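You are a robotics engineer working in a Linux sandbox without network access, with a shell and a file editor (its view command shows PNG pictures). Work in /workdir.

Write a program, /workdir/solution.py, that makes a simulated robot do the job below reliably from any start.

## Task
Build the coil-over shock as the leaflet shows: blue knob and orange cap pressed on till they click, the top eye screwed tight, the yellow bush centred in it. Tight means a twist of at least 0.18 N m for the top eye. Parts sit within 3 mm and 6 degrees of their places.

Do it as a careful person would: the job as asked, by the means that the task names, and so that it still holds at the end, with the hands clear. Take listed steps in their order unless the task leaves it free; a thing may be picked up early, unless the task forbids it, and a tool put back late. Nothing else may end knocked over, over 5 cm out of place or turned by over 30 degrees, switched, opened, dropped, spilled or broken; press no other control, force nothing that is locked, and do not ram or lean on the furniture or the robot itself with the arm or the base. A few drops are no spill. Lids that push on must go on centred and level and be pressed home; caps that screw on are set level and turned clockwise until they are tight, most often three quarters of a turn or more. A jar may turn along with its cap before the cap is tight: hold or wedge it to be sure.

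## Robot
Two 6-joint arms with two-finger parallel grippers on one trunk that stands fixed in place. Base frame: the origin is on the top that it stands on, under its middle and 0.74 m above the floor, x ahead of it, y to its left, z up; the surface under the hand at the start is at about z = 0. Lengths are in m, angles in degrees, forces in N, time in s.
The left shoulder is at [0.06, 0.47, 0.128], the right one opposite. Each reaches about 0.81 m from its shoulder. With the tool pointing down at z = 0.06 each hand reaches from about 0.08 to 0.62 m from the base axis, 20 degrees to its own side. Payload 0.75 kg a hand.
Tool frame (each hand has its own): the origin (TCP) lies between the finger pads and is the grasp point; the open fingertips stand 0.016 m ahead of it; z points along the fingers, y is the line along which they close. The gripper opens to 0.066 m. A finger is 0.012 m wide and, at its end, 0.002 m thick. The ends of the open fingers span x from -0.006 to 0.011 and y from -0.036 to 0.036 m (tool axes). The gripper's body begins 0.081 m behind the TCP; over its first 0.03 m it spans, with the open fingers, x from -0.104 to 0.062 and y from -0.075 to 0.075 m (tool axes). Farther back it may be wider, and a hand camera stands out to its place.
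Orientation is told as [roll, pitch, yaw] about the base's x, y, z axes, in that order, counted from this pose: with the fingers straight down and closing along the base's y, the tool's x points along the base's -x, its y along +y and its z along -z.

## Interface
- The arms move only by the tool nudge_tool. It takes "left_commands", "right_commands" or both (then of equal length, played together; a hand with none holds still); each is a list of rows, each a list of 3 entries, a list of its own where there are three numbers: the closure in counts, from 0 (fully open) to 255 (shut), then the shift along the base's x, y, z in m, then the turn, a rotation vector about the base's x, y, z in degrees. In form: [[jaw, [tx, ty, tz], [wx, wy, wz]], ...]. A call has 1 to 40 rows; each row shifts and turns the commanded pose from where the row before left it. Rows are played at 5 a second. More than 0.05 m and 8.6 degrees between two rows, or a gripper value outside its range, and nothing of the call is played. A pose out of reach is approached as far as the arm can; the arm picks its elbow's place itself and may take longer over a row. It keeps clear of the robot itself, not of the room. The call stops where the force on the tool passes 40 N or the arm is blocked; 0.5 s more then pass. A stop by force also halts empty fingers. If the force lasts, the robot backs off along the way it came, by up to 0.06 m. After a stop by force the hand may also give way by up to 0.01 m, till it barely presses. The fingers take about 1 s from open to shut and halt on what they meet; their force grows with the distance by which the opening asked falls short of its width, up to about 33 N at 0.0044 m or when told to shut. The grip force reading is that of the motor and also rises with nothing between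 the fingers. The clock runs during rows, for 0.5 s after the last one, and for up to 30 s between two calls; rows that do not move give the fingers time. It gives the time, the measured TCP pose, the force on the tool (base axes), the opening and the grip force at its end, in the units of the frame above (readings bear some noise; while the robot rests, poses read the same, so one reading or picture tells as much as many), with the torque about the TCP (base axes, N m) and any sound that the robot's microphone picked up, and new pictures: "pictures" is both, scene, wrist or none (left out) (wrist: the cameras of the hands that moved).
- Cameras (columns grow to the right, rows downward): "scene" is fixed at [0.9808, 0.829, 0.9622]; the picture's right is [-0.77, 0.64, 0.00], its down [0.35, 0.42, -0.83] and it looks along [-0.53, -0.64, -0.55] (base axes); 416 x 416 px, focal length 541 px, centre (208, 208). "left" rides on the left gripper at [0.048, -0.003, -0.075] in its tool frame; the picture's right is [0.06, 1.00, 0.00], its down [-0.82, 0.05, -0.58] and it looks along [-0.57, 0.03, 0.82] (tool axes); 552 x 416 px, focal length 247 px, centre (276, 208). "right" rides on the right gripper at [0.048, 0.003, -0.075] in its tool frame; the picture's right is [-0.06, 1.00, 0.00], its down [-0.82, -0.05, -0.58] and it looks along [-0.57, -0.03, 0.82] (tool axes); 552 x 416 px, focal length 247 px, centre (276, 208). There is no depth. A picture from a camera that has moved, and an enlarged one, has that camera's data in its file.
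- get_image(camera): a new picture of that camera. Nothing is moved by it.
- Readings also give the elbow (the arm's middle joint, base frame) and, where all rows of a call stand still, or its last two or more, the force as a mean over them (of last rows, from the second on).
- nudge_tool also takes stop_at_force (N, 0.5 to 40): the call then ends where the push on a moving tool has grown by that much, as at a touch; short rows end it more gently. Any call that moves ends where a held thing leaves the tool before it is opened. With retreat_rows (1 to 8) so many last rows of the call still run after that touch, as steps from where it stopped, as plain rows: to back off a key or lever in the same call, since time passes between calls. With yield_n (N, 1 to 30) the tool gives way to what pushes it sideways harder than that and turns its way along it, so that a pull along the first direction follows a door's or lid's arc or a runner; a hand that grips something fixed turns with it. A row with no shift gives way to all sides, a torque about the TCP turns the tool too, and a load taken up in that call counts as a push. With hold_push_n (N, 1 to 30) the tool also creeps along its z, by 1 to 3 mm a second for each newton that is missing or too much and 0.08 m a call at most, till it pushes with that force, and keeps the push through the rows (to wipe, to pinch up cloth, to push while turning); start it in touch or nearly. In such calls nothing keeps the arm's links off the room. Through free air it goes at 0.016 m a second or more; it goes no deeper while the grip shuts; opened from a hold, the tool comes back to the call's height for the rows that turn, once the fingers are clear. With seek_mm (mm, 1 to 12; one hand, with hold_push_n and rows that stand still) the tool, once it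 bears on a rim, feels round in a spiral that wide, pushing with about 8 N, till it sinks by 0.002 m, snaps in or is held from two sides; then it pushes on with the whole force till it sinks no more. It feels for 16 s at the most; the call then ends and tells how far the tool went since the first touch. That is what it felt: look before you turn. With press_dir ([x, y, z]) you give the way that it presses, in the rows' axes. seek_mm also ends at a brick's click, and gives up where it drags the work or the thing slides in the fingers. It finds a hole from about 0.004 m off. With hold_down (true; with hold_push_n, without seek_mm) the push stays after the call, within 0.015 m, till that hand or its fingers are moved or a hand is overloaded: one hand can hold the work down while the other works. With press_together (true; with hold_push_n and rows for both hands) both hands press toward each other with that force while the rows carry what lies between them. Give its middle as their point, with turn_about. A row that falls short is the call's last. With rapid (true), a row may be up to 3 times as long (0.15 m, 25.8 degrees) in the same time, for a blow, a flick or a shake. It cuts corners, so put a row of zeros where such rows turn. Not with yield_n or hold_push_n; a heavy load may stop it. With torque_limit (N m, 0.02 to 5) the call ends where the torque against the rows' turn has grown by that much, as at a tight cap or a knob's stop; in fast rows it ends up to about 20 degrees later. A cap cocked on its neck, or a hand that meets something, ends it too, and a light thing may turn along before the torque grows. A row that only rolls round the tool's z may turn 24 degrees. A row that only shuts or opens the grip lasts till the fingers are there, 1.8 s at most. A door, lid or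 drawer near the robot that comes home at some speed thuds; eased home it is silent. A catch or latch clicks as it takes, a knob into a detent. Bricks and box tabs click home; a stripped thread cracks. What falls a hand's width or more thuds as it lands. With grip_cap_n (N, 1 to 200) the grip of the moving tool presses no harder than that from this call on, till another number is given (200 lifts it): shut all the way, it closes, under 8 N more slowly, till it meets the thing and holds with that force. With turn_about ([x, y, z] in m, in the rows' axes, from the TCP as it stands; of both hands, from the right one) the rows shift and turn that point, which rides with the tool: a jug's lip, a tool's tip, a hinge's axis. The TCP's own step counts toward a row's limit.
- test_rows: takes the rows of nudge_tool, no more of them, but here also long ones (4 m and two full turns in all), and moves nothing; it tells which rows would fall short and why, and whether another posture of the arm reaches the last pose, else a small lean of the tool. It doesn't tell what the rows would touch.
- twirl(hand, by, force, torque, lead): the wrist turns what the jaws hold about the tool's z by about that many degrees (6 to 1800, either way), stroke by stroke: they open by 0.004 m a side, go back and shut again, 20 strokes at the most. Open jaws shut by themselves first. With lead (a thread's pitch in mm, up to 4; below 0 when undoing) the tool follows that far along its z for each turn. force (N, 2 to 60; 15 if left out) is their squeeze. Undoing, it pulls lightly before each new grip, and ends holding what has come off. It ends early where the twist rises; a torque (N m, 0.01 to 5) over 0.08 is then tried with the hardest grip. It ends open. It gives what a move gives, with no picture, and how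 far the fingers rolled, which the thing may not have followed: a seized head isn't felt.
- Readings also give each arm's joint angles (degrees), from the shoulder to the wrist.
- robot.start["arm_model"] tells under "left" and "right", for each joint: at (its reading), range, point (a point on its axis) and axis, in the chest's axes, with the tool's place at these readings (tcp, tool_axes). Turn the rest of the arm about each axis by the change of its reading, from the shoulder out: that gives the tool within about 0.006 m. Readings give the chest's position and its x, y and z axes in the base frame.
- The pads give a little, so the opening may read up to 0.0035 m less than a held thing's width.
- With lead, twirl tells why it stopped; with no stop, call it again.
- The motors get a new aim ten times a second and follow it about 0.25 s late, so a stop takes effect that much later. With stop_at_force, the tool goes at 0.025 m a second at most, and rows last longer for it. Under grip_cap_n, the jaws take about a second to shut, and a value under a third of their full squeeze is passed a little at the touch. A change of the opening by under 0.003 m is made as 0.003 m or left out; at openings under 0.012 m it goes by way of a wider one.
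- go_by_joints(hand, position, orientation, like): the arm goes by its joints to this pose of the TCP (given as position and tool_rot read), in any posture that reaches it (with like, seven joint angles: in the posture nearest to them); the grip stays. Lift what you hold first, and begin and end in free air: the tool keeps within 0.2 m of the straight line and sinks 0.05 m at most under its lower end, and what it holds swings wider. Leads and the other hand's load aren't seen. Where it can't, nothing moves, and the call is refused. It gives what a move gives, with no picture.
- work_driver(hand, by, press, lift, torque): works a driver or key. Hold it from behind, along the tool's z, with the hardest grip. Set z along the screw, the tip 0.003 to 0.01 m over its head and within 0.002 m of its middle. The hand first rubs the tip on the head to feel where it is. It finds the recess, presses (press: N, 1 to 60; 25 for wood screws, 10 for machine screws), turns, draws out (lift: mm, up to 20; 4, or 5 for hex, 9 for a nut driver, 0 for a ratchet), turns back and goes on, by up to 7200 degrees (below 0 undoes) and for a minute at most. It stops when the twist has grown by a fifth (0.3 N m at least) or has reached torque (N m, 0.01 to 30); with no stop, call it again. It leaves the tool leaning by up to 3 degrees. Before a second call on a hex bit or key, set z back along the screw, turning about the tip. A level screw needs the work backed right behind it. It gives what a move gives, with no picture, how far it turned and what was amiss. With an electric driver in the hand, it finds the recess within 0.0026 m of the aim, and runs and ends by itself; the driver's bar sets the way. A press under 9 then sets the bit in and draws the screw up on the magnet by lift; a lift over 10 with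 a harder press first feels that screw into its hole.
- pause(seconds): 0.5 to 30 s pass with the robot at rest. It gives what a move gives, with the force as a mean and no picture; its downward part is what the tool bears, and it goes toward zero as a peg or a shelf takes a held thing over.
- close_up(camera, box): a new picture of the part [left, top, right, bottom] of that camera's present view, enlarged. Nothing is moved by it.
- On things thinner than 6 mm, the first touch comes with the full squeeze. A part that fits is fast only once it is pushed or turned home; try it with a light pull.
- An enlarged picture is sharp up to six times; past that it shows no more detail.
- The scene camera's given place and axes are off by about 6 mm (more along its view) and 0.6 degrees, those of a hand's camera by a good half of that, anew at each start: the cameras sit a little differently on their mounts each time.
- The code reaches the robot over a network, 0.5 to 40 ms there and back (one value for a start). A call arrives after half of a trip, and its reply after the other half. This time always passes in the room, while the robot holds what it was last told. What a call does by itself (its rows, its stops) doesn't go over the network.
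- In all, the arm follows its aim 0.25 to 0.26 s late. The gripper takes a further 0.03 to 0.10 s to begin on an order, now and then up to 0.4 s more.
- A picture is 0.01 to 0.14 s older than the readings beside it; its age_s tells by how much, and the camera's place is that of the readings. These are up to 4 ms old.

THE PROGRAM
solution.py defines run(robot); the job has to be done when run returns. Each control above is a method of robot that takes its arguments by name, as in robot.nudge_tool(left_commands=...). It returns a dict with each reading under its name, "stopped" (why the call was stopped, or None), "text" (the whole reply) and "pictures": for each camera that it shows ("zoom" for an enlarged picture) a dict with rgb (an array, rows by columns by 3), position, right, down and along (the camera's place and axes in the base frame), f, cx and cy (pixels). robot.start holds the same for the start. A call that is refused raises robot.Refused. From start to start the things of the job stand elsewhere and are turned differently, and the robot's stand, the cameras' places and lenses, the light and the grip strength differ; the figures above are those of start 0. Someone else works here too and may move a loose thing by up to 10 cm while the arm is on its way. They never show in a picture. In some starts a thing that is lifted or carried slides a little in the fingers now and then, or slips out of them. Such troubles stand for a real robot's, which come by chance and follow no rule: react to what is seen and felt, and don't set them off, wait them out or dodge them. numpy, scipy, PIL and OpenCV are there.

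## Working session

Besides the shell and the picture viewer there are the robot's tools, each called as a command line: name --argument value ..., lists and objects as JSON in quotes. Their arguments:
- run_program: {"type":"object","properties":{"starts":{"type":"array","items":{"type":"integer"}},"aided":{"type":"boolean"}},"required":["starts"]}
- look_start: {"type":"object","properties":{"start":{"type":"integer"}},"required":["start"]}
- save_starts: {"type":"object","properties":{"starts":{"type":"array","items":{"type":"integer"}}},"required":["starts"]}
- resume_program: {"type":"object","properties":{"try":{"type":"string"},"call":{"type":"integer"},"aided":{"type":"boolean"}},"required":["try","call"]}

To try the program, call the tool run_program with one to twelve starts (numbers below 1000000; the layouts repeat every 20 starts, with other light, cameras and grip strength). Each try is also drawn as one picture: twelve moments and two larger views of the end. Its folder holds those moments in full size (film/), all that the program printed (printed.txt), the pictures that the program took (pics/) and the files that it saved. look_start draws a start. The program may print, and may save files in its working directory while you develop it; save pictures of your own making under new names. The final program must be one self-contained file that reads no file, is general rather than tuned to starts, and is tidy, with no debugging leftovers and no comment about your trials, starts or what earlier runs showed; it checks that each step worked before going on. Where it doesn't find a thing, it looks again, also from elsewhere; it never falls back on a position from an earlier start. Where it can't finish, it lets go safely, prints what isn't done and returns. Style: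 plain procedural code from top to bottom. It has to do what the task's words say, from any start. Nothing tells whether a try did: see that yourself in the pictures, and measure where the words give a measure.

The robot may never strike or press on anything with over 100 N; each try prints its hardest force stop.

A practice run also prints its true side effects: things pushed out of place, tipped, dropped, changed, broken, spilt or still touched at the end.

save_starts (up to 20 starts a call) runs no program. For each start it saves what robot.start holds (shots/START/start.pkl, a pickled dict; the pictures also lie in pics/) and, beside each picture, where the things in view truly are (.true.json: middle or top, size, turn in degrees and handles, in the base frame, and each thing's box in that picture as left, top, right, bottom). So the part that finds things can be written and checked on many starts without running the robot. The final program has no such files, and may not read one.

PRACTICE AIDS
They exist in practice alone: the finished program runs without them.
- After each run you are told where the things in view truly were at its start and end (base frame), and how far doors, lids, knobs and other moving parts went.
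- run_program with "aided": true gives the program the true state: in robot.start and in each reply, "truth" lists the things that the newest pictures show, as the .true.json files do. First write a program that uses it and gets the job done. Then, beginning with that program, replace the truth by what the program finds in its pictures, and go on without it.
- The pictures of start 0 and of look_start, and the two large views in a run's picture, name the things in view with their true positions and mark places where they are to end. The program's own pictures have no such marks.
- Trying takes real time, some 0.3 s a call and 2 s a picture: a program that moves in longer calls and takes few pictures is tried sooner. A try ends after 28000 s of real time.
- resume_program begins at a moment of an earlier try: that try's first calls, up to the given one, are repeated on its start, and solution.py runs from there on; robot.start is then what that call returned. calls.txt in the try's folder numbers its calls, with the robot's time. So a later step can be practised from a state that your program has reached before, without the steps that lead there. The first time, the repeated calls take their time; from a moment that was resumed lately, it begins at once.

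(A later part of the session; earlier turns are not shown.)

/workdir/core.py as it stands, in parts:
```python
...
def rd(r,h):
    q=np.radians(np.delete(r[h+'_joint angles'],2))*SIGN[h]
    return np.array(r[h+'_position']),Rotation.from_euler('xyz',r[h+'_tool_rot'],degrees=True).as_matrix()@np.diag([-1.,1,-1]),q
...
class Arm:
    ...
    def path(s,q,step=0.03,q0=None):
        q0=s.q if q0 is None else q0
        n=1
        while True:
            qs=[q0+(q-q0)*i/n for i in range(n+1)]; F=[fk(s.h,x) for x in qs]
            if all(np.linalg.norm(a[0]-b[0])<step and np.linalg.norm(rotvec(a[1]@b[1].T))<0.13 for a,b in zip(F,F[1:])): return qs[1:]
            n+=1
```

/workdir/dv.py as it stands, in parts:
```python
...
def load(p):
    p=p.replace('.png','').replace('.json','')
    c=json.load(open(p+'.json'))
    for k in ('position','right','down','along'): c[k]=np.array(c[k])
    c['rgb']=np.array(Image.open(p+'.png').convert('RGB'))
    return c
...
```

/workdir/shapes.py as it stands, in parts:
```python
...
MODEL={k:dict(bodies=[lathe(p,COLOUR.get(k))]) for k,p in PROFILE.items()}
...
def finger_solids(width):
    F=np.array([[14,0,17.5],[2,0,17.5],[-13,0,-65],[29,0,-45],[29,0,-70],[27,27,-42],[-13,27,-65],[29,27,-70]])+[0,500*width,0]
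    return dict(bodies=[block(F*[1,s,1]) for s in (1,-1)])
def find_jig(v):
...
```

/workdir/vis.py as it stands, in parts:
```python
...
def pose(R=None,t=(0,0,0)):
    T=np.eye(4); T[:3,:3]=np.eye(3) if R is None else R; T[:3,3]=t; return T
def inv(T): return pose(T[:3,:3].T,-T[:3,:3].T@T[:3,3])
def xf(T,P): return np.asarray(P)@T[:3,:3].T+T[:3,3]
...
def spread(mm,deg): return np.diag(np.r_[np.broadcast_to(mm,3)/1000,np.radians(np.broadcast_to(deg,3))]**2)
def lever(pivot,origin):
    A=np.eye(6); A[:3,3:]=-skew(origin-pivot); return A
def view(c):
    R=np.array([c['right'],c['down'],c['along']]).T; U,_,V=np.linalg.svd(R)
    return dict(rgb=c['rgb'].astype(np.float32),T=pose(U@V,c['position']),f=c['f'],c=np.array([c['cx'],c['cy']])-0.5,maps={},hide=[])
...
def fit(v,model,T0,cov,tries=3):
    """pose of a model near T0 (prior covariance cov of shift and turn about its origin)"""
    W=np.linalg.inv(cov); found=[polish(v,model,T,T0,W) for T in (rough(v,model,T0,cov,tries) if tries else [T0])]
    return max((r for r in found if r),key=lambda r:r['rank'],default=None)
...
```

```bash
cd /workdir && cat vis.py && cat shapes.py
```

```text
import numpy as np, cv2
from scipy.spatial import ConvexHull
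from core import rot, rotvec, rz, ry, Rotation
RNG=np.random.default_rng(0)
def unit(v): return v/np.linalg.norm(v,axis=-1,keepdims=True)
def pose(R=None,t=(0,0,0)):
    T=np.eye(4); T[:3,:3]=np.eye(3) if R is None else R; T[:3,3]=t; return T
def inv(T): return pose(T[:3,:3].T,-T[:3,:3].T@T[:3,3])
def xf(T,P): return np.asarray(P)@T[:3,:3].T+T[:3,3]
def nudge(T,d): return pose(rot(d[3:])@T[:3,:3],T[:3,3]+d[:3])
def gap(T,T0): return np.r_[T[:3,3]-T0[:3,3],rotvec(T[:3,:3]@T0[:3,:3].T)]
def grid(xs,ys,zs): return np.stack(np.meshgrid(xs,ys,zs,indexing='ij'),-1).reshape(-1,3).astype(float)
def ramp(x,a,b): return np.clip((x-a)/(b-a),0,1)
def skew(p): return np.array([[0,-p[2],p[1]],[p[2],0,-p[0]],[-p[1],p[0],0]])
def spread(mm,deg): return np.diag(np.r_[np.broadcast_to(mm,3)/1000,np.radians(np.broadcast_to(deg,3))]**2)
def lever(pivot,origin):
    A=np.eye(6); A[:3,3:]=-skew(origin-pivot); return A
def view(c):
    R=np.array([c['right'],c['down'],c['along']]).T; U,_,V=np.linalg.svd(R)
    return dict(rgb=c['rgb'].astype(np.float32),T=pose(U@V,c['position']),f=c['f'],c=np.array([c['cx'],c['cy']])-0.5,maps={},hide=[])
def project(v,P):
    Q=xf(inv(v['T']),P); z=np.maximum(Q[...,2:],1e-4); return v['c']+v['f']*Q[...,:2]/z,Q[...,2]
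def inside(v,uv,z,margin=3):
    h,w=v['rgb'].shape[:2]; return (z>0.02)&(uv>margin).all(-1)&(uv<[w-1-margin,h-1-margin]).all(-1)
def sample(img,uv):
    uv=np.clip(uv,-9,9999).astype(np.float32); m=uv.reshape(len(uv),-1,2)
    return cv2.remap(img,m[...,0],m[...,1],cv2.INTER_LINEAR,borderMode=cv2.BORDER_REPLICATE).reshape(uv.shape[:-1]+img.shape[2:])
def table_white(v):
    uv,z=project(v,grid(np.linspace(0,.33,23),np.linspace(-.4,.4,55),[0])); uv=uv[inside(v,uv,z)]
    if len(uv)<20: return np.array([150.,168,175])
    c=sample(v['rgb'],uv); c=c[(c[:,1]>c[:,0]*1.02)&(c[:,2]<1.25*c[:,1])&(c[:,1]>70)]
    return np.median(c[c[:,1]>=np.percentile(c[:,1],30)],0) if len(c)>10 else np.array([150.,168,175])
HUES=dict(gold=(37,11,.3,.5),blue=(-135,20,.25,.45),red=(0,11,.35,.55),orange=(15,9,.3,.45),green=(130,30,.2,.35))
def layer(v,name):
    M=v['maps']
    if name in M: return M[name]
    if name=='soft': out=cv2.GaussianBlur(v['rgb'],(0,0),0.7)
    elif name=='fine':
        L=np.log(cv2.GaussianBlur(v['rgb'],(0,0),1.2)+40); gx,gy=cv2.Sobel(L,-1,1,0)/8,cv2.Sobel(L,-1,0,1)/8
        G=np.dstack([(gx*gx-gy*gy).sum(2),(2*gx*gy).sum(2)]); out=G/(np.linalg.norm(G,axis=2,keepdims=True)+0.025**2)
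    elif name=='coarse': out=1.5*cv2.GaussianBlur(layer(v,'fine'),(0,0),3)
    elif name=='hsv':
        if 'white' not in v: v['white']=table_white(v)
        n=(layer(v,'soft')+6)/(v['white']+6); r,g,b=np.moveaxis(n,2,0); top=n.max(2)
        out=np.dstack([np.degrees(np.arctan2(np.sqrt(3)*(g-b),2*r-g-b)),(top-n.min(2))/np.maximum(top,0.25),top])
    else:
        hue,sat,top=np.moveaxis(layer(v,'hsv'),2,0)
        if name in HUES: mid,half,s0,s1=HUES[name]; out=ramp(np.abs((hue-mid+180)%360-180),half+8,half)*ramp(sat,s0,s1)
        elif name=='dark': out=ramp(top,.7,.45)*ramp(sat,.55,.4)
        else: out=ramp(top,.5,.65)*ramp(sat,.25,.15)
    M[name]=out.astype(np.float32); return M[name]
def lathe(points,colour=None,T=None): return dict(profile=np.array(points,float).reshape(-1,2)/1000,T=np.eye(4) if T is None else T,colour=colour)
def block(points,colour=None):
    P=np.array(points,float)/1000; H=ConvexHull(P)
    lines=[P[np.intersect1d(H.simplices[i],H.simplices[j])] for i,nb in enumerate(H.neighbors) for j in nb if j>i and H.equations[i,:3]@H.equations[j,:3]<0.999]
    return dict(planes=H.equations,lines=lines,colour=colour)
def cast(bodies,origin,D):
    """distance along unit rays to the first surface"""
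    best=np.full(len(D),np.inf)
    for b in bodies:
        with np.errstate(all='ignore'):
            if 'planes' in b:
                s=D@b['planes'][:,:3].T; t=-(b['planes'][:,:3]@origin+b['planes'][:,3])/s
                near,far=np.where(s<0,t,0).max(1),np.where(s>0,t,np.inf).min(1); best=np.minimum(best,np.where(near<far,near,np.inf))
            if 'profile' not in b: continue
            o=xf(inv(b['T']),origin); d=D@b['T'][:3,:3]
            (r0,z0),(r1,z1)=b['profile'].T,np.roll(b['profile'],-1,0).T
            flat=np.abs(z1-z0)<1e-6; k=(r1-r0)/np.where(flat,1,z1-z0); dz=d[:,2:]
            a=r0+k*(o[2]-z0); s=k*dz
            A=(d[:,:2]**2).sum(1,keepdims=True)-s*s; B=(d[:,:2]@o[:2])[:,None]-a*s; C=o[:2]@o[:2]-a*a
            root=np.sqrt(B*B-A*C)
            for t in ((-B-root)/A,(-B+root)/A):
                z=o[2]+t*dz; ok=~flat&(t>0)&((z-z0)*(z-z1)<=0)&(r0+r1>0)
                best=np.minimum(best,np.where(ok,t,np.inf).min(1))
            t=(z0-o[2])/dz; r=np.hypot(o[0]+t*d[:,:1],o[1]+t*d[:,1:2])
            best=np.minimum(best,np.where(flat&(t>0)&((r-r0)*(r-r1)<=0),t,np.inf).min(1))
    return best
def body_edges(b,eye,step):
    P,D,I=[],[],[]
    if 'lines' in b:
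        for i,(a,c) in enumerate(b['lines']):
            n=max(1,int(np.linalg.norm(c-a)/step)); s=(np.arange(n)+.5)/n; P.append(a+np.outer(s,c-a)); D.append(np.tile(unit(c-a),(n,1))); I.append(np.c_[np.full(n,i),s])
        return np.vstack(P),np.vstack(D),np.vstack(I)
    o=xf(inv(b['T']),eye); rho,az=np.hypot(o[0],o[1]),np.arctan2(o[1],o[0]); pr=b['profile']
    for i,((r,z),(r1,z1)) in enumerate(zip(pr,np.roll(pr,-1,0))):
        if r>0:
            n=max(8,int(2*np.pi*r/step)); a=az+(np.arange(n)+.5)*2*np.pi/n
            P.append(np.c_[r*np.cos(a),r*np.sin(a),np.full(n,z)]); D.append(np.c_[-np.sin(a),np.cos(a),np.zeros(n)]); I.append(np.tile([i,0.],(n,1)))
        if abs(z1-z)>0.5*step and r+r1>0:
            c=(r+(r1-r)/(z1-z)*(o[2]-z))/max(rho,1e-6)
            for a in ((az+np.arccos(c),az-np.arccos(c)) if abs(c)<1 else ()):
                n=max(1,int(abs(z1-z)/step)); s=(np.arange(n)+.5)/n
                p0,p1=np.array([r*np.cos(a),r*np.sin(a),z]),np.array([r1*np.cos(a),r1*np.sin(a),z1])
                P.append(p0+np.outer(s,p1-p0)); D.append(np.tile(unit(p1-p0),(n,1))); I.append(np.c_[np.full(n,i),s])
    return xf(b['T'],np.vstack(P)),np.vstack(D)@b['T'][:3,:3].T,np.vstack(I)
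def edges(v,model,T,spacing=4.):
    eye=xf(inv(T),v['T'][:3,3]); px=max(np.linalg.norm(eye-model.get('middle',0)),0.06)/v['f']
    E=[body_edges(b,eye,spacing*px) for b in model['bodies']]
    P,D=np.vstack([e[0] for e in E]),np.vstack([e[1] for e in E]); I=np.vstack([np.c_[np.full(len(e[2]),k),e[2]] for k,e in enumerate(E)])
    uv,z=project(v,xf(T,P)); V=P-eye; dist=np.linalg.norm(V,axis=1); V/=dist[:,None]; N=np.cross(V,D); sine=np.linalg.norm(N,axis=1); N/=sine[:,None]+1e-9
    k=np.flatnonzero(inside(v,uv,z)&(sine>0.15)); k=k[cast(model['bodies'],eye,V[k])>dist[k]-0.001]
    for om,oT in v['hide']: k=k[cast(om['bodies'],xf(inv(oT),v['T'][:3,3]),V[k]@(inv(oT)@T)[:3,:3].T)>dist[k]]
    a,b=[cast(model['bodies'],eye,unit(V[k]*dist[k,None]+s*N[k]))>dist[k]+0.03 for s in (2e-4,-2e-4)]
    N[k]*=np.where(b&~a,-1,1)[:,None]; outline=a!=b
    kept=np.flatnonzero(outline)
    if len(kept) and len(kept)<len(k):
        crease=np.flatnonzero(~outline); near=np.linalg.norm(uv[k[crease],None]-uv[k[kept]],axis=2).min(1)
        kept=np.r_[kept,crease[near>0.7*spacing]]; k,outline=k[kept],outline[kept]
    return dict(P=P[k],D=D[k],N=N[k],outline=outline,id=I[k],colour=np.array([b['colour'] or '' for b in model['bodies']])[I[k,0].astype(int)])
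def image_edges(v,E,T):
    X=xf(T,E['P']); uv,z=project(v,X); t=unit(project(v,X+1e-4*E['D']@T[:3,:3].T)[0]-uv); n=np.c_[-t[:,1],t[:,0]]
    n*=np.sign(((project(v,X+1e-4*E['N']@T[:3,:3].T)[0]-uv)*n).sum(1))[:,None]
    g=np.c_[n,-(n*(uv-v['c'])).sum(1)/v['f']]*(v['f']/z)[:,None]@v['T'][:3,:3].T
    return uv,n,np.c_[g,np.cross(X-T[:3,3],g)]
def support(v,E,n,uv,level):
    """how well each set of image points (K,N,2) lies on edges of the right direction and colour"""
    G=sample(layer(v,level),uv); s=np.maximum(G[...,0]*(n[:,0]**2-n[:,1]**2)+G[...,1]*2*n[:,0]*n[:,1],0); out=4 if level=='coarse' else 2
    for c in set(E['colour'])-{''}:
        k=E['outline']&(E['colour']==c)
        if k.any(): s[:,k]+=0.7*(sample(layer(v,c),uv[:,k]-out*n[k])-0.7*sample(layer(v,c),uv[:,k]+out*n[k]))
    w=np.where(E['outline'],2.,1.); return s@w/w.sum()
def peaks(v,uv,n,reach):
    k=np.arange(-reach-2,reach+3.); t=np.c_[n[:,1],-n[:,0]]
    S=sample(layer(v,'soft'),uv[:,None,None]+k[None,:,None,None]*n[:,None,None]+np.array([-1.5,0,1.5])[None,None,:,None]*t[:,None,None]).mean(2)
    G=np.linalg.norm(S[:,2:]-S[:,:-2],axis=2); a,b,c=G[:,:-2],G[:,1:-1],G[:,2:]
    rel=(b/(S[:,2:-2].mean(2)+40))**2
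    return k[2:-2]+np.clip(0.5*(a-c)/np.minimum(a-2*b+c,-1e-6),-.5,.5),np.where((b>a)&(b>=c),rel/(rel+0.1**2),0)
def rough(v,model,T0,cov,tries):
    E=edges(v,model,T0,6.)
    if len(E['P'])<10: return []
    k=RNG.permutation(len(E['P']))[:160]; E={key:a[k] for key,a in E.items()}; uv,n,J=image_edges(v,E,T0); X=E['P']@T0[:3,:3].T; W=np.linalg.inv(cov)
    reach=np.clip(3*np.sqrt(np.percentile(((J@cov)*J).sum(1),80)),4,120); r=np.arange(-reach,reach+1,max(2,reach/25)); S=np.stack(np.meshgrid(r,r),-1)
    A=np.linalg.solve(J.T@J/100+W,J.T@n/100); x=S@A.T
    s=(support(v,E,n,uv+S.reshape(-1,1,2),'coarse').reshape(S.shape[:2])-0.004*((x@W)*x).sum(-1)).astype(np.float32)
    top=np.argwhere(s==cv2.dilate(s,np.ones((5,5)))); top=top[np.argsort(-s[tuple(top.T)])[:tries]]; found=[]
    for mean in x[tuple(top.T)]:
        C=np.linalg.inv(W+J.T@J/len(J)/10**2)
        for level in ('coarse',)*3+('fine',)*4:
            d=mean+RNG.standard_normal((300,6))@np.linalg.cholesky(C).T; d[0]=mean
            Y=X@Rotation.from_rotvec(d[:,3:]).as_matrix().transpose(0,2,1)+(T0[:3,3]+d[:,:3])[:,None]
            q=support(v,E,n,project(v,Y)[0],level)-0.004*((d@W)*d).sum(1); elite=d[np.argsort(-q)[:20]]
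            C=0.25*C+0.75*np.cov(elite.T); mean=0.5*(elite[0]+elite.mean(0))
        found.append(nudge(T0,mean))
    return found
def polish(v,model,T,T0,W):
    for sigmas in ((2,1.7,1.4,1.2,1.2),(1.2,1,.8,.8,.8,.8)):
        E=edges(v,model,T)
        if len(E['P'])<10: return None
        uv,n,J=image_edges(v,E,T); d,s=peaks(v,uv,n,6); x0=gap(T0,T); x=np.zeros(6)
        for sg in sigmas:
            w=s*np.exp(-0.5*((d-(J@x)[:,None])/sg)**2); tot=w.sum(1); target=(w*d).sum(1)/(tot+1e-9); k=tot/(tot+0.15)*np.where(E['outline'],1,.5)/(2.5*sg)**2
            H=(J.T*k)@J; x=np.linalg.solve(H+W,J.T@(k*target)+W@x0)
        T=nudge(T,x)
    hit=(s*np.exp(-0.5*(d-(J@x)[:,None])**2)).max(1); wt=np.where(E['outline'],2.,1.); score=hit@wt/wt.sum(); off=(x-x0)@W@(x-x0)
    both=support(v,E,n,project(v,xf(T,E['P']))[0][None],'fine')[0]
    return dict(T=T,H=H,score=score,off=off,n=len(hit),rank=score+0.5*both-0.005*off,both=both)
def fit(v,model,T0,cov,tries=3):
    """pose of a model near T0 (prior covariance cov of shift and turn about its origin)"""
    W=np.linalg.inv(cov); found=[polish(v,model,T,T0,W) for T in (rough(v,model,T0,cov,tries) if tries else [T0])]
    return max((r for r in found if r),key=lambda r:r['rank'],default=None)
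def draw(v,items,scale=2,img=None):
    im=cv2.resize(v['rgb'].astype(np.uint8),None,fx=scale,fy=scale,interpolation=cv2.INTER_CUBIC) if img is None else img
    for model,T in items:
        E=edges(v,model,T,6.); uv,_=project(v,xf(T,E['P']))
        for p,o in zip(uv,E['outline']): cv2.circle(im,tuple(np.round(((p+.5)*scale-.5)*16).astype(int).tolist()),14,(255,0,255) if o else (255,0,0),-1,cv2.LINE_AA,4)
    return im
import numpy as np
from vis import *
PROFILE={
'preload ring':[17,1.5,18.5,0,27,0,27.7,.7,27.7,11.3,27,12,18.5,12,17,10.5],
'thrust seat':[17,0,27.5,0,27.5,4,20.5,4,20.5,7.5,19,9,17,9],
'spring coupler':[17.5,0,19,0,20.5,1.5,20.5,5,27.5,5,27.5,12.4,26.9,13,20.5,13,20.5,16.5,19,18,17.5,18],
'body cap':[14.2,0,17,0,17,11.4,16.4,12,7.2,12,6.5,11.3,6.5,8,14.2,8],
'travel packer':[6.5,0,15.5,0,15.5,4.6,15.1,5,7.3,5,6.5,4.2],
'bump cone':[6.5,0,15.5,0,15.5,12,12.4,14,9.8,30,7.2,30,6.5,29.3],
'top perch':[6.5,0,19,0,20.5,1.5,20.5,5,27.5,5,27.5,12.4,26.9,13,7.2,13,6.5,12.3],
'adjuster knob':[0,0,12,0,12,13,10,15,0,15],
'eye bush':[0,-15,8,-15,10,-12,10,12,8,15,0,15],
}
COLOUR={'preload ring':'gold','spring coupler':'dark','body cap':'orange','travel packer':'green','bump cone':'gold','adjuster knob':'blue','eye bush':'gold'}
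MODEL={k:dict(bodies=[lathe(p,COLOUR.get(k))]) for k,p in PROFILE.items()}
RES_AT=0.085
BOLT=[0,8,7,8,7,9,0,9]
MODEL['jig']=dict(bodies=[lathe([0,47,20,47,20,74.5,17,76,0,76]),lathe([0,76,16.5,76,16.5,161,14,164,0,164],'dark'),
   lathe([0,164,14,164,14,167,11,170,6,170,6,240.5,5,242,5,257,4,258,0,258]),
   lathe([0,50,18,50,18,119,15,122,0,122],'gold',pose(None,[RES_AT,0,0])),lathe([0,122,4,122,4,128,3,129,0,129],None,pose(None,[RES_AT,0,0])),
   block(grid([-47,143],[-55,55],[0,8]),'dark'),block(grid([-17,17],[-22,-13],[8,44]),'blue'),block(grid([-17,17],[13,22],[8,44]),'blue')]+[lathe(BOLT,'gold',pose(None,[x,y,0])) for x in(-0.037,0.133) for y in(-.045,.045)],middle=np.array([0.03,0,0.12]))
def finger_edges(width):
    A,B,up,out,wa,wl=np.array([[13.1,0,16.6],[3.3,0,16.5],[-9.7,0,-55],[22,21,-21],[9,0,-5],[20.1,0,-47.2]])/1000+[0,width/2,0]
    return dict(bodies=[dict(lines=[np.array(l)*[1,s,1] for s in(1,-1) for l in ((A,B),(B,(B+up)/2),(A,out),((wa+wl)/2,wl))],colour=None)])
def finger_solids(width):
    F=np.array([[14,0,17.5],[2,0,17.5],[-13,0,-65],[29,0,-45],[29,0,-70],[27,27,-42],[-13,27,-65],[29,27,-70]])+[0,500*width,0]
    return dict(bodies=[block(F*[1,s,1]) for s in (1,-1)])
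def find_jig(v):
    ring=np.array([[x,y,0] for x in np.linspace(-.055,.151,8) for y in(-.067,.067)]+[[x,y,0] for x in(-.06,.156) for y in np.linspace(-.05,.05,4)])
    cues=[('dark',grid(np.linspace(-.025,.12,6),[-.044,.044],[.008]),1),('dark',grid([-.037,.133],[-.02,0,.02],[.008]),.5),('table',ring,1),('gold',grid([RES_AT],[-.01,0,.01],np.linspace(.065,.11,4)),1),
      ('blue',grid([-.012,.012],[-.018,.018],[.02,.035]),1),('dark',grid([0],[0],np.linspace(.1,.15,4)),.5),('gold',grid([-.037,.133],[-.045,.045],[.011]),1)]
    best=(-1,None)
    for side in (1,-1):
        G=grid(np.arange(.08,.25,.003),-side*np.arange(-.08,.16,.003),[0]); yaw=side*np.pi/2
        s=sum(w*sample(layer(v,k),project(v,G[:,None]+P@rz(yaw).T)[0]).mean(1) for k,P,w in cues)
        if s.max()>best[0]: best=(s.max(),pose(rz(yaw),G[s.argmax()]))
    return best
```

```bash
cd /workdir && cat solution.py && cat tmp/ba.py && cat tmp/t4.py && cat tmp/mont.py
```

```text
import sys,time,pickle; sys.path.insert(0,'/workdir')
from core import *
def run(robot):
    rng=np.random.default_rng(int(robot.start['pictures']['scene']['f']*10))
    A={h:Arm(robot,h) for h in ('left','right')}; out=[]
    def go(h,q):
        a=A[h]; r=a.play(a.path(q,0.04)+[q],pictures='wrist'); out.append((h,r['pictures'][h],{k:v for k,v in r.items() if k not in('pictures','text')},q))
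    def P(h,az,r,z,t,roll=0):
        az=np.radians(az)*(1 if h=='right' else -1)
        return planar(h,SHOULDER[h]*[1,1,0]+[r*np.cos(az),r*np.sin(az),z],np.radians(t),np.radians(roll))
    for h in A: A[h].play(A[h].path(P(h,0,0.25,0.33,0),0.04))
    sc=[robot.get_image(camera='scene')['pictures']['scene']]
    c=sc[0]
    for X,w in (([0.16,0,0.12],0.2),([0.16,0.25,0],0.22),([0.16,-0.25,0],0.22)):
        d=np.array(X)-c['position']; z=d@c['along']; u,v=c['cx']+c['f']*(d@c['right'])/z, c['cy']+c['f']*(d@c['down'])/z; w=w*c['f']/z
        u,v=np.clip([u,v],w,416-w); sc.append(robot.close_up(camera='scene',box=[u-w,v-w,u+w,v+w])['pictures']['zoom'])
    for h in A:
        go(h,P(h,45,0.3,0.3,0)); go(h,P(h,70,0.4,0.32,0)); go(h,P(h,75,0.5,0.33,25)); go(h,P(h,70,0.42,0.33,15,40)); go(h,P(h,75,0.3,0.3,0))
        n=0
        while n<10:
            t=rng.uniform(0,55); q=P(h,rng.uniform(55,80),rng.uniform(0.2,0.33),rng.uniform(0.15,0.15+0.15*(1-t/70)),t,rng.uniform(-60,60) if t<25 else 0)
            if q is None or q[2]>np.radians(160) or q[1]<np.radians(-70): continue
            go(h,q); n+=1
        A[h].play(A[h].path(P(h,70,0.3,0.33,0),0.04)+A[h].path(P(h,0,0.25,0.33,0),0.04,P(h,70,0.3,0.33,0)))
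    pickle.dump(dict(hand=out,scene=sc,truth=robot.start['truth']),open('out.pkl','wb'))
import sys; sys.path.insert(0,'/workdir')
import pickle,time,glob
from shapes import *
from core import *
from PIL import Image
def skew(p): return np.array([[0,-p[2],p[1]],[p[2],0,-p[0]],[-p[1],p[0],0]])
def about(cov,pivot,origin):
    A=np.eye(6); A[:3,3:]=-skew(origin-pivot); return A@cov@A.T
USE=['preload ring','thrust seat','spring coupler','body cap','travel packer','bump cone','top perch','adjuster knob']
def world(obj,T0):
    B=[]
    for k,T in obj.items():
        for b in MODEL[k]['bodies']:
            B.append(dict(profile=b['profile'],T=inv(T0)@T@b['T']) if 'profile' in b else dict(lines=[tuple(xf(inv(T0)@T,np.array(l))) for l in b['lines']]))
    return dict(bodies=B)
if __name__=='__main__':
  data={}
  for f in sorted(glob.glob('runs/009_*/out.pkl')):
    d=pickle.load(open(f,'rb')); s=f.split('/')[1]
    obj={t['name']:pose(None,t['centre'][:2]+[t['foot_top_z'][0]]) for t in d['truth'] if t['name'] in USE}
    T0=pose(None,[.16,0,0]); v=view(d['scene'][0]); r=fit(v,world(obj,T0),T0,about(spread(6,.6),v['T'][:3,3],T0[:3,3])); C=T0@inv(r['T'])
    v['T']=C@v['T']; _,Tj=find_jig(v); z=view(d['scene'][1]); z['T']=C@z['T']; rj=fit(z,MODEL['jig'],Tj,spread([3,3,.1],[.1,.1,1])); obj['jig']=rj['T']; print(s,r['score'],rj['score'],rj['T'][:3,3])
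    V=[]
    for c in d['scene'][1:]:
        z=view(c); z['T']=C@z['T']; z['cam']='scene'; V.append(z)
    for i,(h,c,rr,q) in enumerate(d['hand']):
        v=view(c); v['read']=v['T'].copy(); v['cam']=i; v['h']=h; v['r']=rr; v['qc']=q
        r=fit(v,world(obj,T0),T0,about(spread(6,2.5),v['T'][:3,3],T0[:3,3]),tries=4)
        if r is None: continue
        v['T']=T0@inv(r['T'])@v['T']; print('%.2f'%r['score'],end=' '); v['score']=r['score']
        V.append(v)
    print()
    for v in V: v.pop('grad',0); v.pop('soft',0); v['rgb']=v['rgb'].astype(np.uint8)
    data[s]=dict(obj=obj,V=V,truth={k:T.copy() for k,T in obj.items()})
  pickle.dump(data,open('tmp/ba0.pkl','wb'))
import sys; sys.path.insert(0,'/workdir')
import pickle,time
from shapes import *
from core import *
from PIL import Image
L=[];ims=[]
for s in range(20):
    d=pickle.load(open(f'shots/{s}/start.pkl','rb'))
    for h in ('left','right'):
        p,R,q=rd(d,h); v=view(d['pictures'][h]); m=finger_edges(0.066); T0=pose(R,p); r=fit(v,m,T0,spread(3,.4))
        G=inv(T0)@r['T']; L.append(np.r_[G[:3,3]*1000,np.degrees(rotvec(G[:3,:3])),r['score']])
        if len(ims)<4: ims.append(draw(v,[(m,r['T'])],1.5)[150:480])
L=np.array(L); print(L[:12].round(2)); print(L.mean(0),L.std(0),L[:,-1].min())
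Image.fromarray(np.vstack([np.hstack(ims[i:i+2]) for i in range(0,len(ims),2)])).save('tmp/a.png')
import sys
from PIL import Image, ImageDraw
def mont(files,out,cols=2,scale=2):
    ims=[Image.open(f).convert('RGB') for f in files]
    w=int(max(i.width for i in ims)*scale);h=int(max(i.height for i in ims)*scale)
    rows=(len(ims)+cols-1)//cols
    M=Image.new('RGB',(w*cols,h*rows))
    for k,i in enumerate(ims):
        a=i.resize((int(i.width*scale),int(i.height*scale)),Image.LANCZOS)
        ImageDraw.Draw(a).text((3,3),files[k].split('/')[-1],fill='red')
        M.paste(a,((k%cols)*w,(k//cols)*h))
    M.save(out)
if __name__=='__main__':
    mont(sys.argv[4:],sys.argv[1],int(sys.argv[2]),float(sys.argv[3]))
```

View /workdir/start0/pics/000_scene.png

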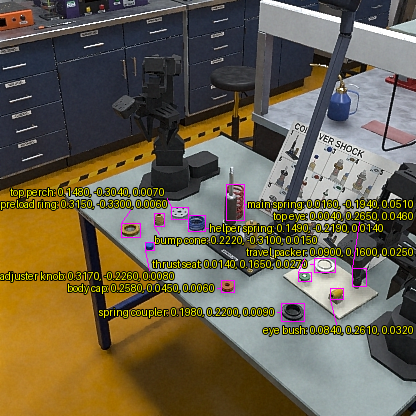

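```bash
cd /workdir && cat > tmp/show8.py <<'E'
import pickle,numpy as np
from PIL import Image,ImageDraw
d=pickle.load(open('runs/008_start10/out.pkl','rb'))
print(list(d))
ims=[]
for k,v in d.items():
    im=Image.fromarray(v[2]['rgb']).resize((460,347)); ImageDraw.Draw(im).text((3,3),str(k),fill='red'); ims.append(np.array(im))
while len(ims)%4: ims.append(ims[0]*0)
print(len(ims))
rows=[np.hstack(ims[i:i+4]) for i in range(0,len(ims),4)]
Image.fromarray(np.vstack(rows[:4])).save('tmp/a.png')
if len(rows)>4: Image.fromarray(np.vstack(rows[4:8])).save('tmp/b.png')
E
python3 tmp/show8.py
```

```text
['post260', 'post180', 'post125', 'helper spring', 'top perch', 'preload ring', 'adjuster knob', 'bump cone', 'perch side', 'res', 'body cap', 'travel packer', 'thrust seat', 'spring coupler', 'eye bush', 'top eye', 'coupler side']
20
```

View /workdir/tmp/a.png

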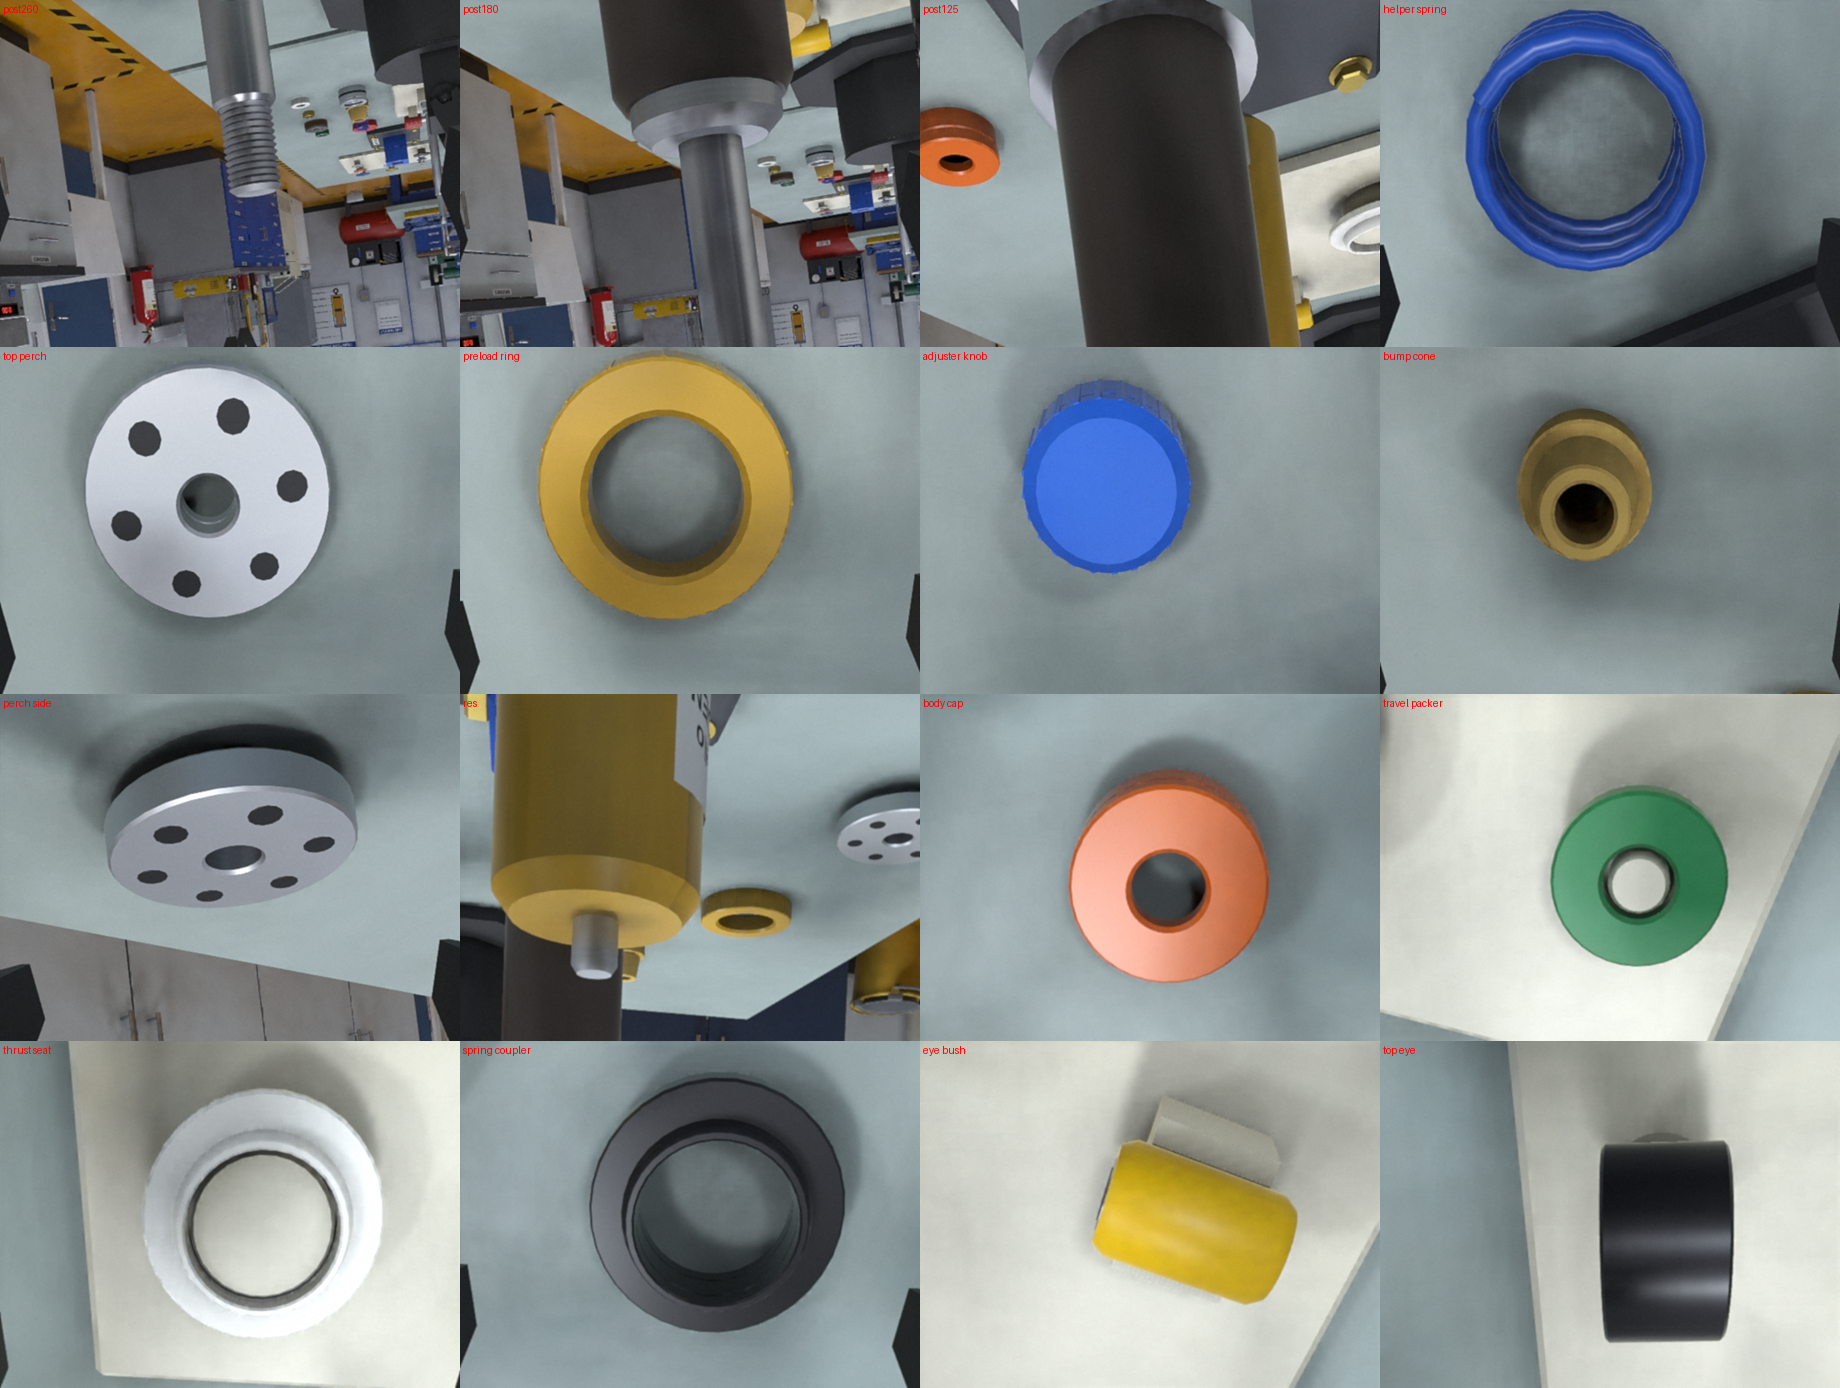

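```bash
cd /workdir && cat > tmp/ba.py <<'E'
import sys; sys.path.insert(0,'/workdir')
import pickle,time,glob
from shapes import *
from core import *
from PIL import Image
def about(cov,pivot,origin):
    A=lever(pivot,origin); return A@cov@A.T
USE=['preload ring','thrust seat','spring coupler','body cap','travel packer','bump cone','top perch','adjuster knob']
def world(obj,T0):
    B=[]
    for k,T in obj.items():
        G=inv(T0)@T
        for b in MODEL[k]['bodies']:
            if 'profile' in b: B.append(dict(b,T=G@b['T']))
            else:
                n=b['planes'][:,:3]@G[:3,:3].T
                B.append(dict(colour=b['colour'],lines=[xf(G,np.array(l)) for l in b['lines']],planes=np.c_[n,b['planes'][:,3]-n@G[:3,3]]))
    return dict(bodies=B)
FS=finger_solids(0.066)
def hide_fingers(v):
    p,R,q=rd(v['r'],v['h']); v['hide']=[(FS,v['T']@inv(v['read'])@pose(R,p)@pose(None,[-.004,0,-.0025]))]
if __name__=='__main__':
  data={}
  for f in sorted(glob.glob('runs/009_*/out.pkl')):
    d=pickle.load(open(f,'rb')); s=f.split('/')[1]
    obj={t['name']:pose(None,t['centre'][:2]+[t['foot_top_z'][0]]) for t in d['truth'] if t['name'] in USE}
    T0=pose(None,[.16,0,0]); v=view(d['scene'][0]); r=fit(v,world(obj,T0),T0,about(spread(6,.6),v['T'][:3,3],T0[:3,3])); C=T0@inv(r['T'])
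    v['T']=C@v['T']; _,Tj=find_jig(v); z=view(d['scene'][1]); z['T']=C@z['T']; rj=fit(z,MODEL['jig'],Tj,spread([3,3,.1],[.1,.1,1])); obj['jig']=rj['T']; print(s,r['score'],rj['score'],rj['T'][:3,3])
    V=[]
    for c in d['scene'][1:]:
        z=view(c); z['T']=C@z['T']; z['cam']='scene'; V.append(z)
    for i,(h,c,rr,q) in enumerate(d['hand']):
        v=view(c); v['read']=v['T'].copy(); v['cam']=i; v['h']=h; v['r']=rr; v['qc']=q
        r=fit(v,world(obj,T0),T0,about(spread(6,2.5),v['T'][:3,3],T0[:3,3]),tries=4)
        if r is None: continue
        v['T']=T0@inv(r['T'])@v['T']; print('%.2f'%r['score'],end=' '); v['score']=r['score']
        V.append(v)
    print()
    for v in V: v['maps']={}; v['rgb']=v['rgb'].astype(np.uint8)
    data[s]=dict(obj=obj,V=V,truth={k:T.copy() for k,T in obj.items()})
  pickle.dump(data,open('tmp/ba0.pkl','wb'))
E
time python3 tmp/ba.py
```

```text
009_start0 0.7645080339637528 0.7074840584372363 [ 0.1276 -0.0923 -0.    ]
0.50 0.66 0.75 0.68 0.72 0.57 0.58 0.46 0.62 0.70 0.72 0.67 0.69 0.69 0.63 0.52 0.62 0.76 0.81 0.65 0.60 0.52 0.48 0.53 0.63 0.49 0.69 0.45 0.60 0.57 
009_start12 0.7775096033224428 0.6878506840294565 [ 0.1714 -0.0089 -0.    ]
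0.40 0.51 0.70 0.70 0.71 0.60 0.68 0.58 0.56 0.55 0.56 0.67 0.53 0.68 0.34 0.65 0.59 0.75 0.72 0.72 0.63 0.70 0.72 0.67 0.61 0.64 0.66 0.70 0.67 0.45 
009_start17 0.7550548172608457 0.6885041535409306 [ 0.1279 -0.0885  0.    ]
0.49 0.62 0.70 0.73 0.73 0.53 0.61 0.59 0.69 0.54 0.68 0.67 0.74 0.66 0.66 0.55 0.58 0.64 0.70 0.64 0.53 0.53 0.57 0.57 0.53 0.55 0.50 0.49 0.50 0.44 
009_start3 0.7708439595850235 0.6847835591115461 [ 0.1715  0.0906 -0.    ]
0.52 0.67 0.72 0.67 0.57 0.52 0.62 0.34 0.57 0.60 0.57 0.46 0.61 0.66 0.66 0.37 0.69 0.71 0.69 0.72 0.52 0.48 0.72 0.68 0.70 0.59 0.70 0.67 0.71 0.67 
real	0m44.262s
user	0m43.861s
sys	0m0.664s
```

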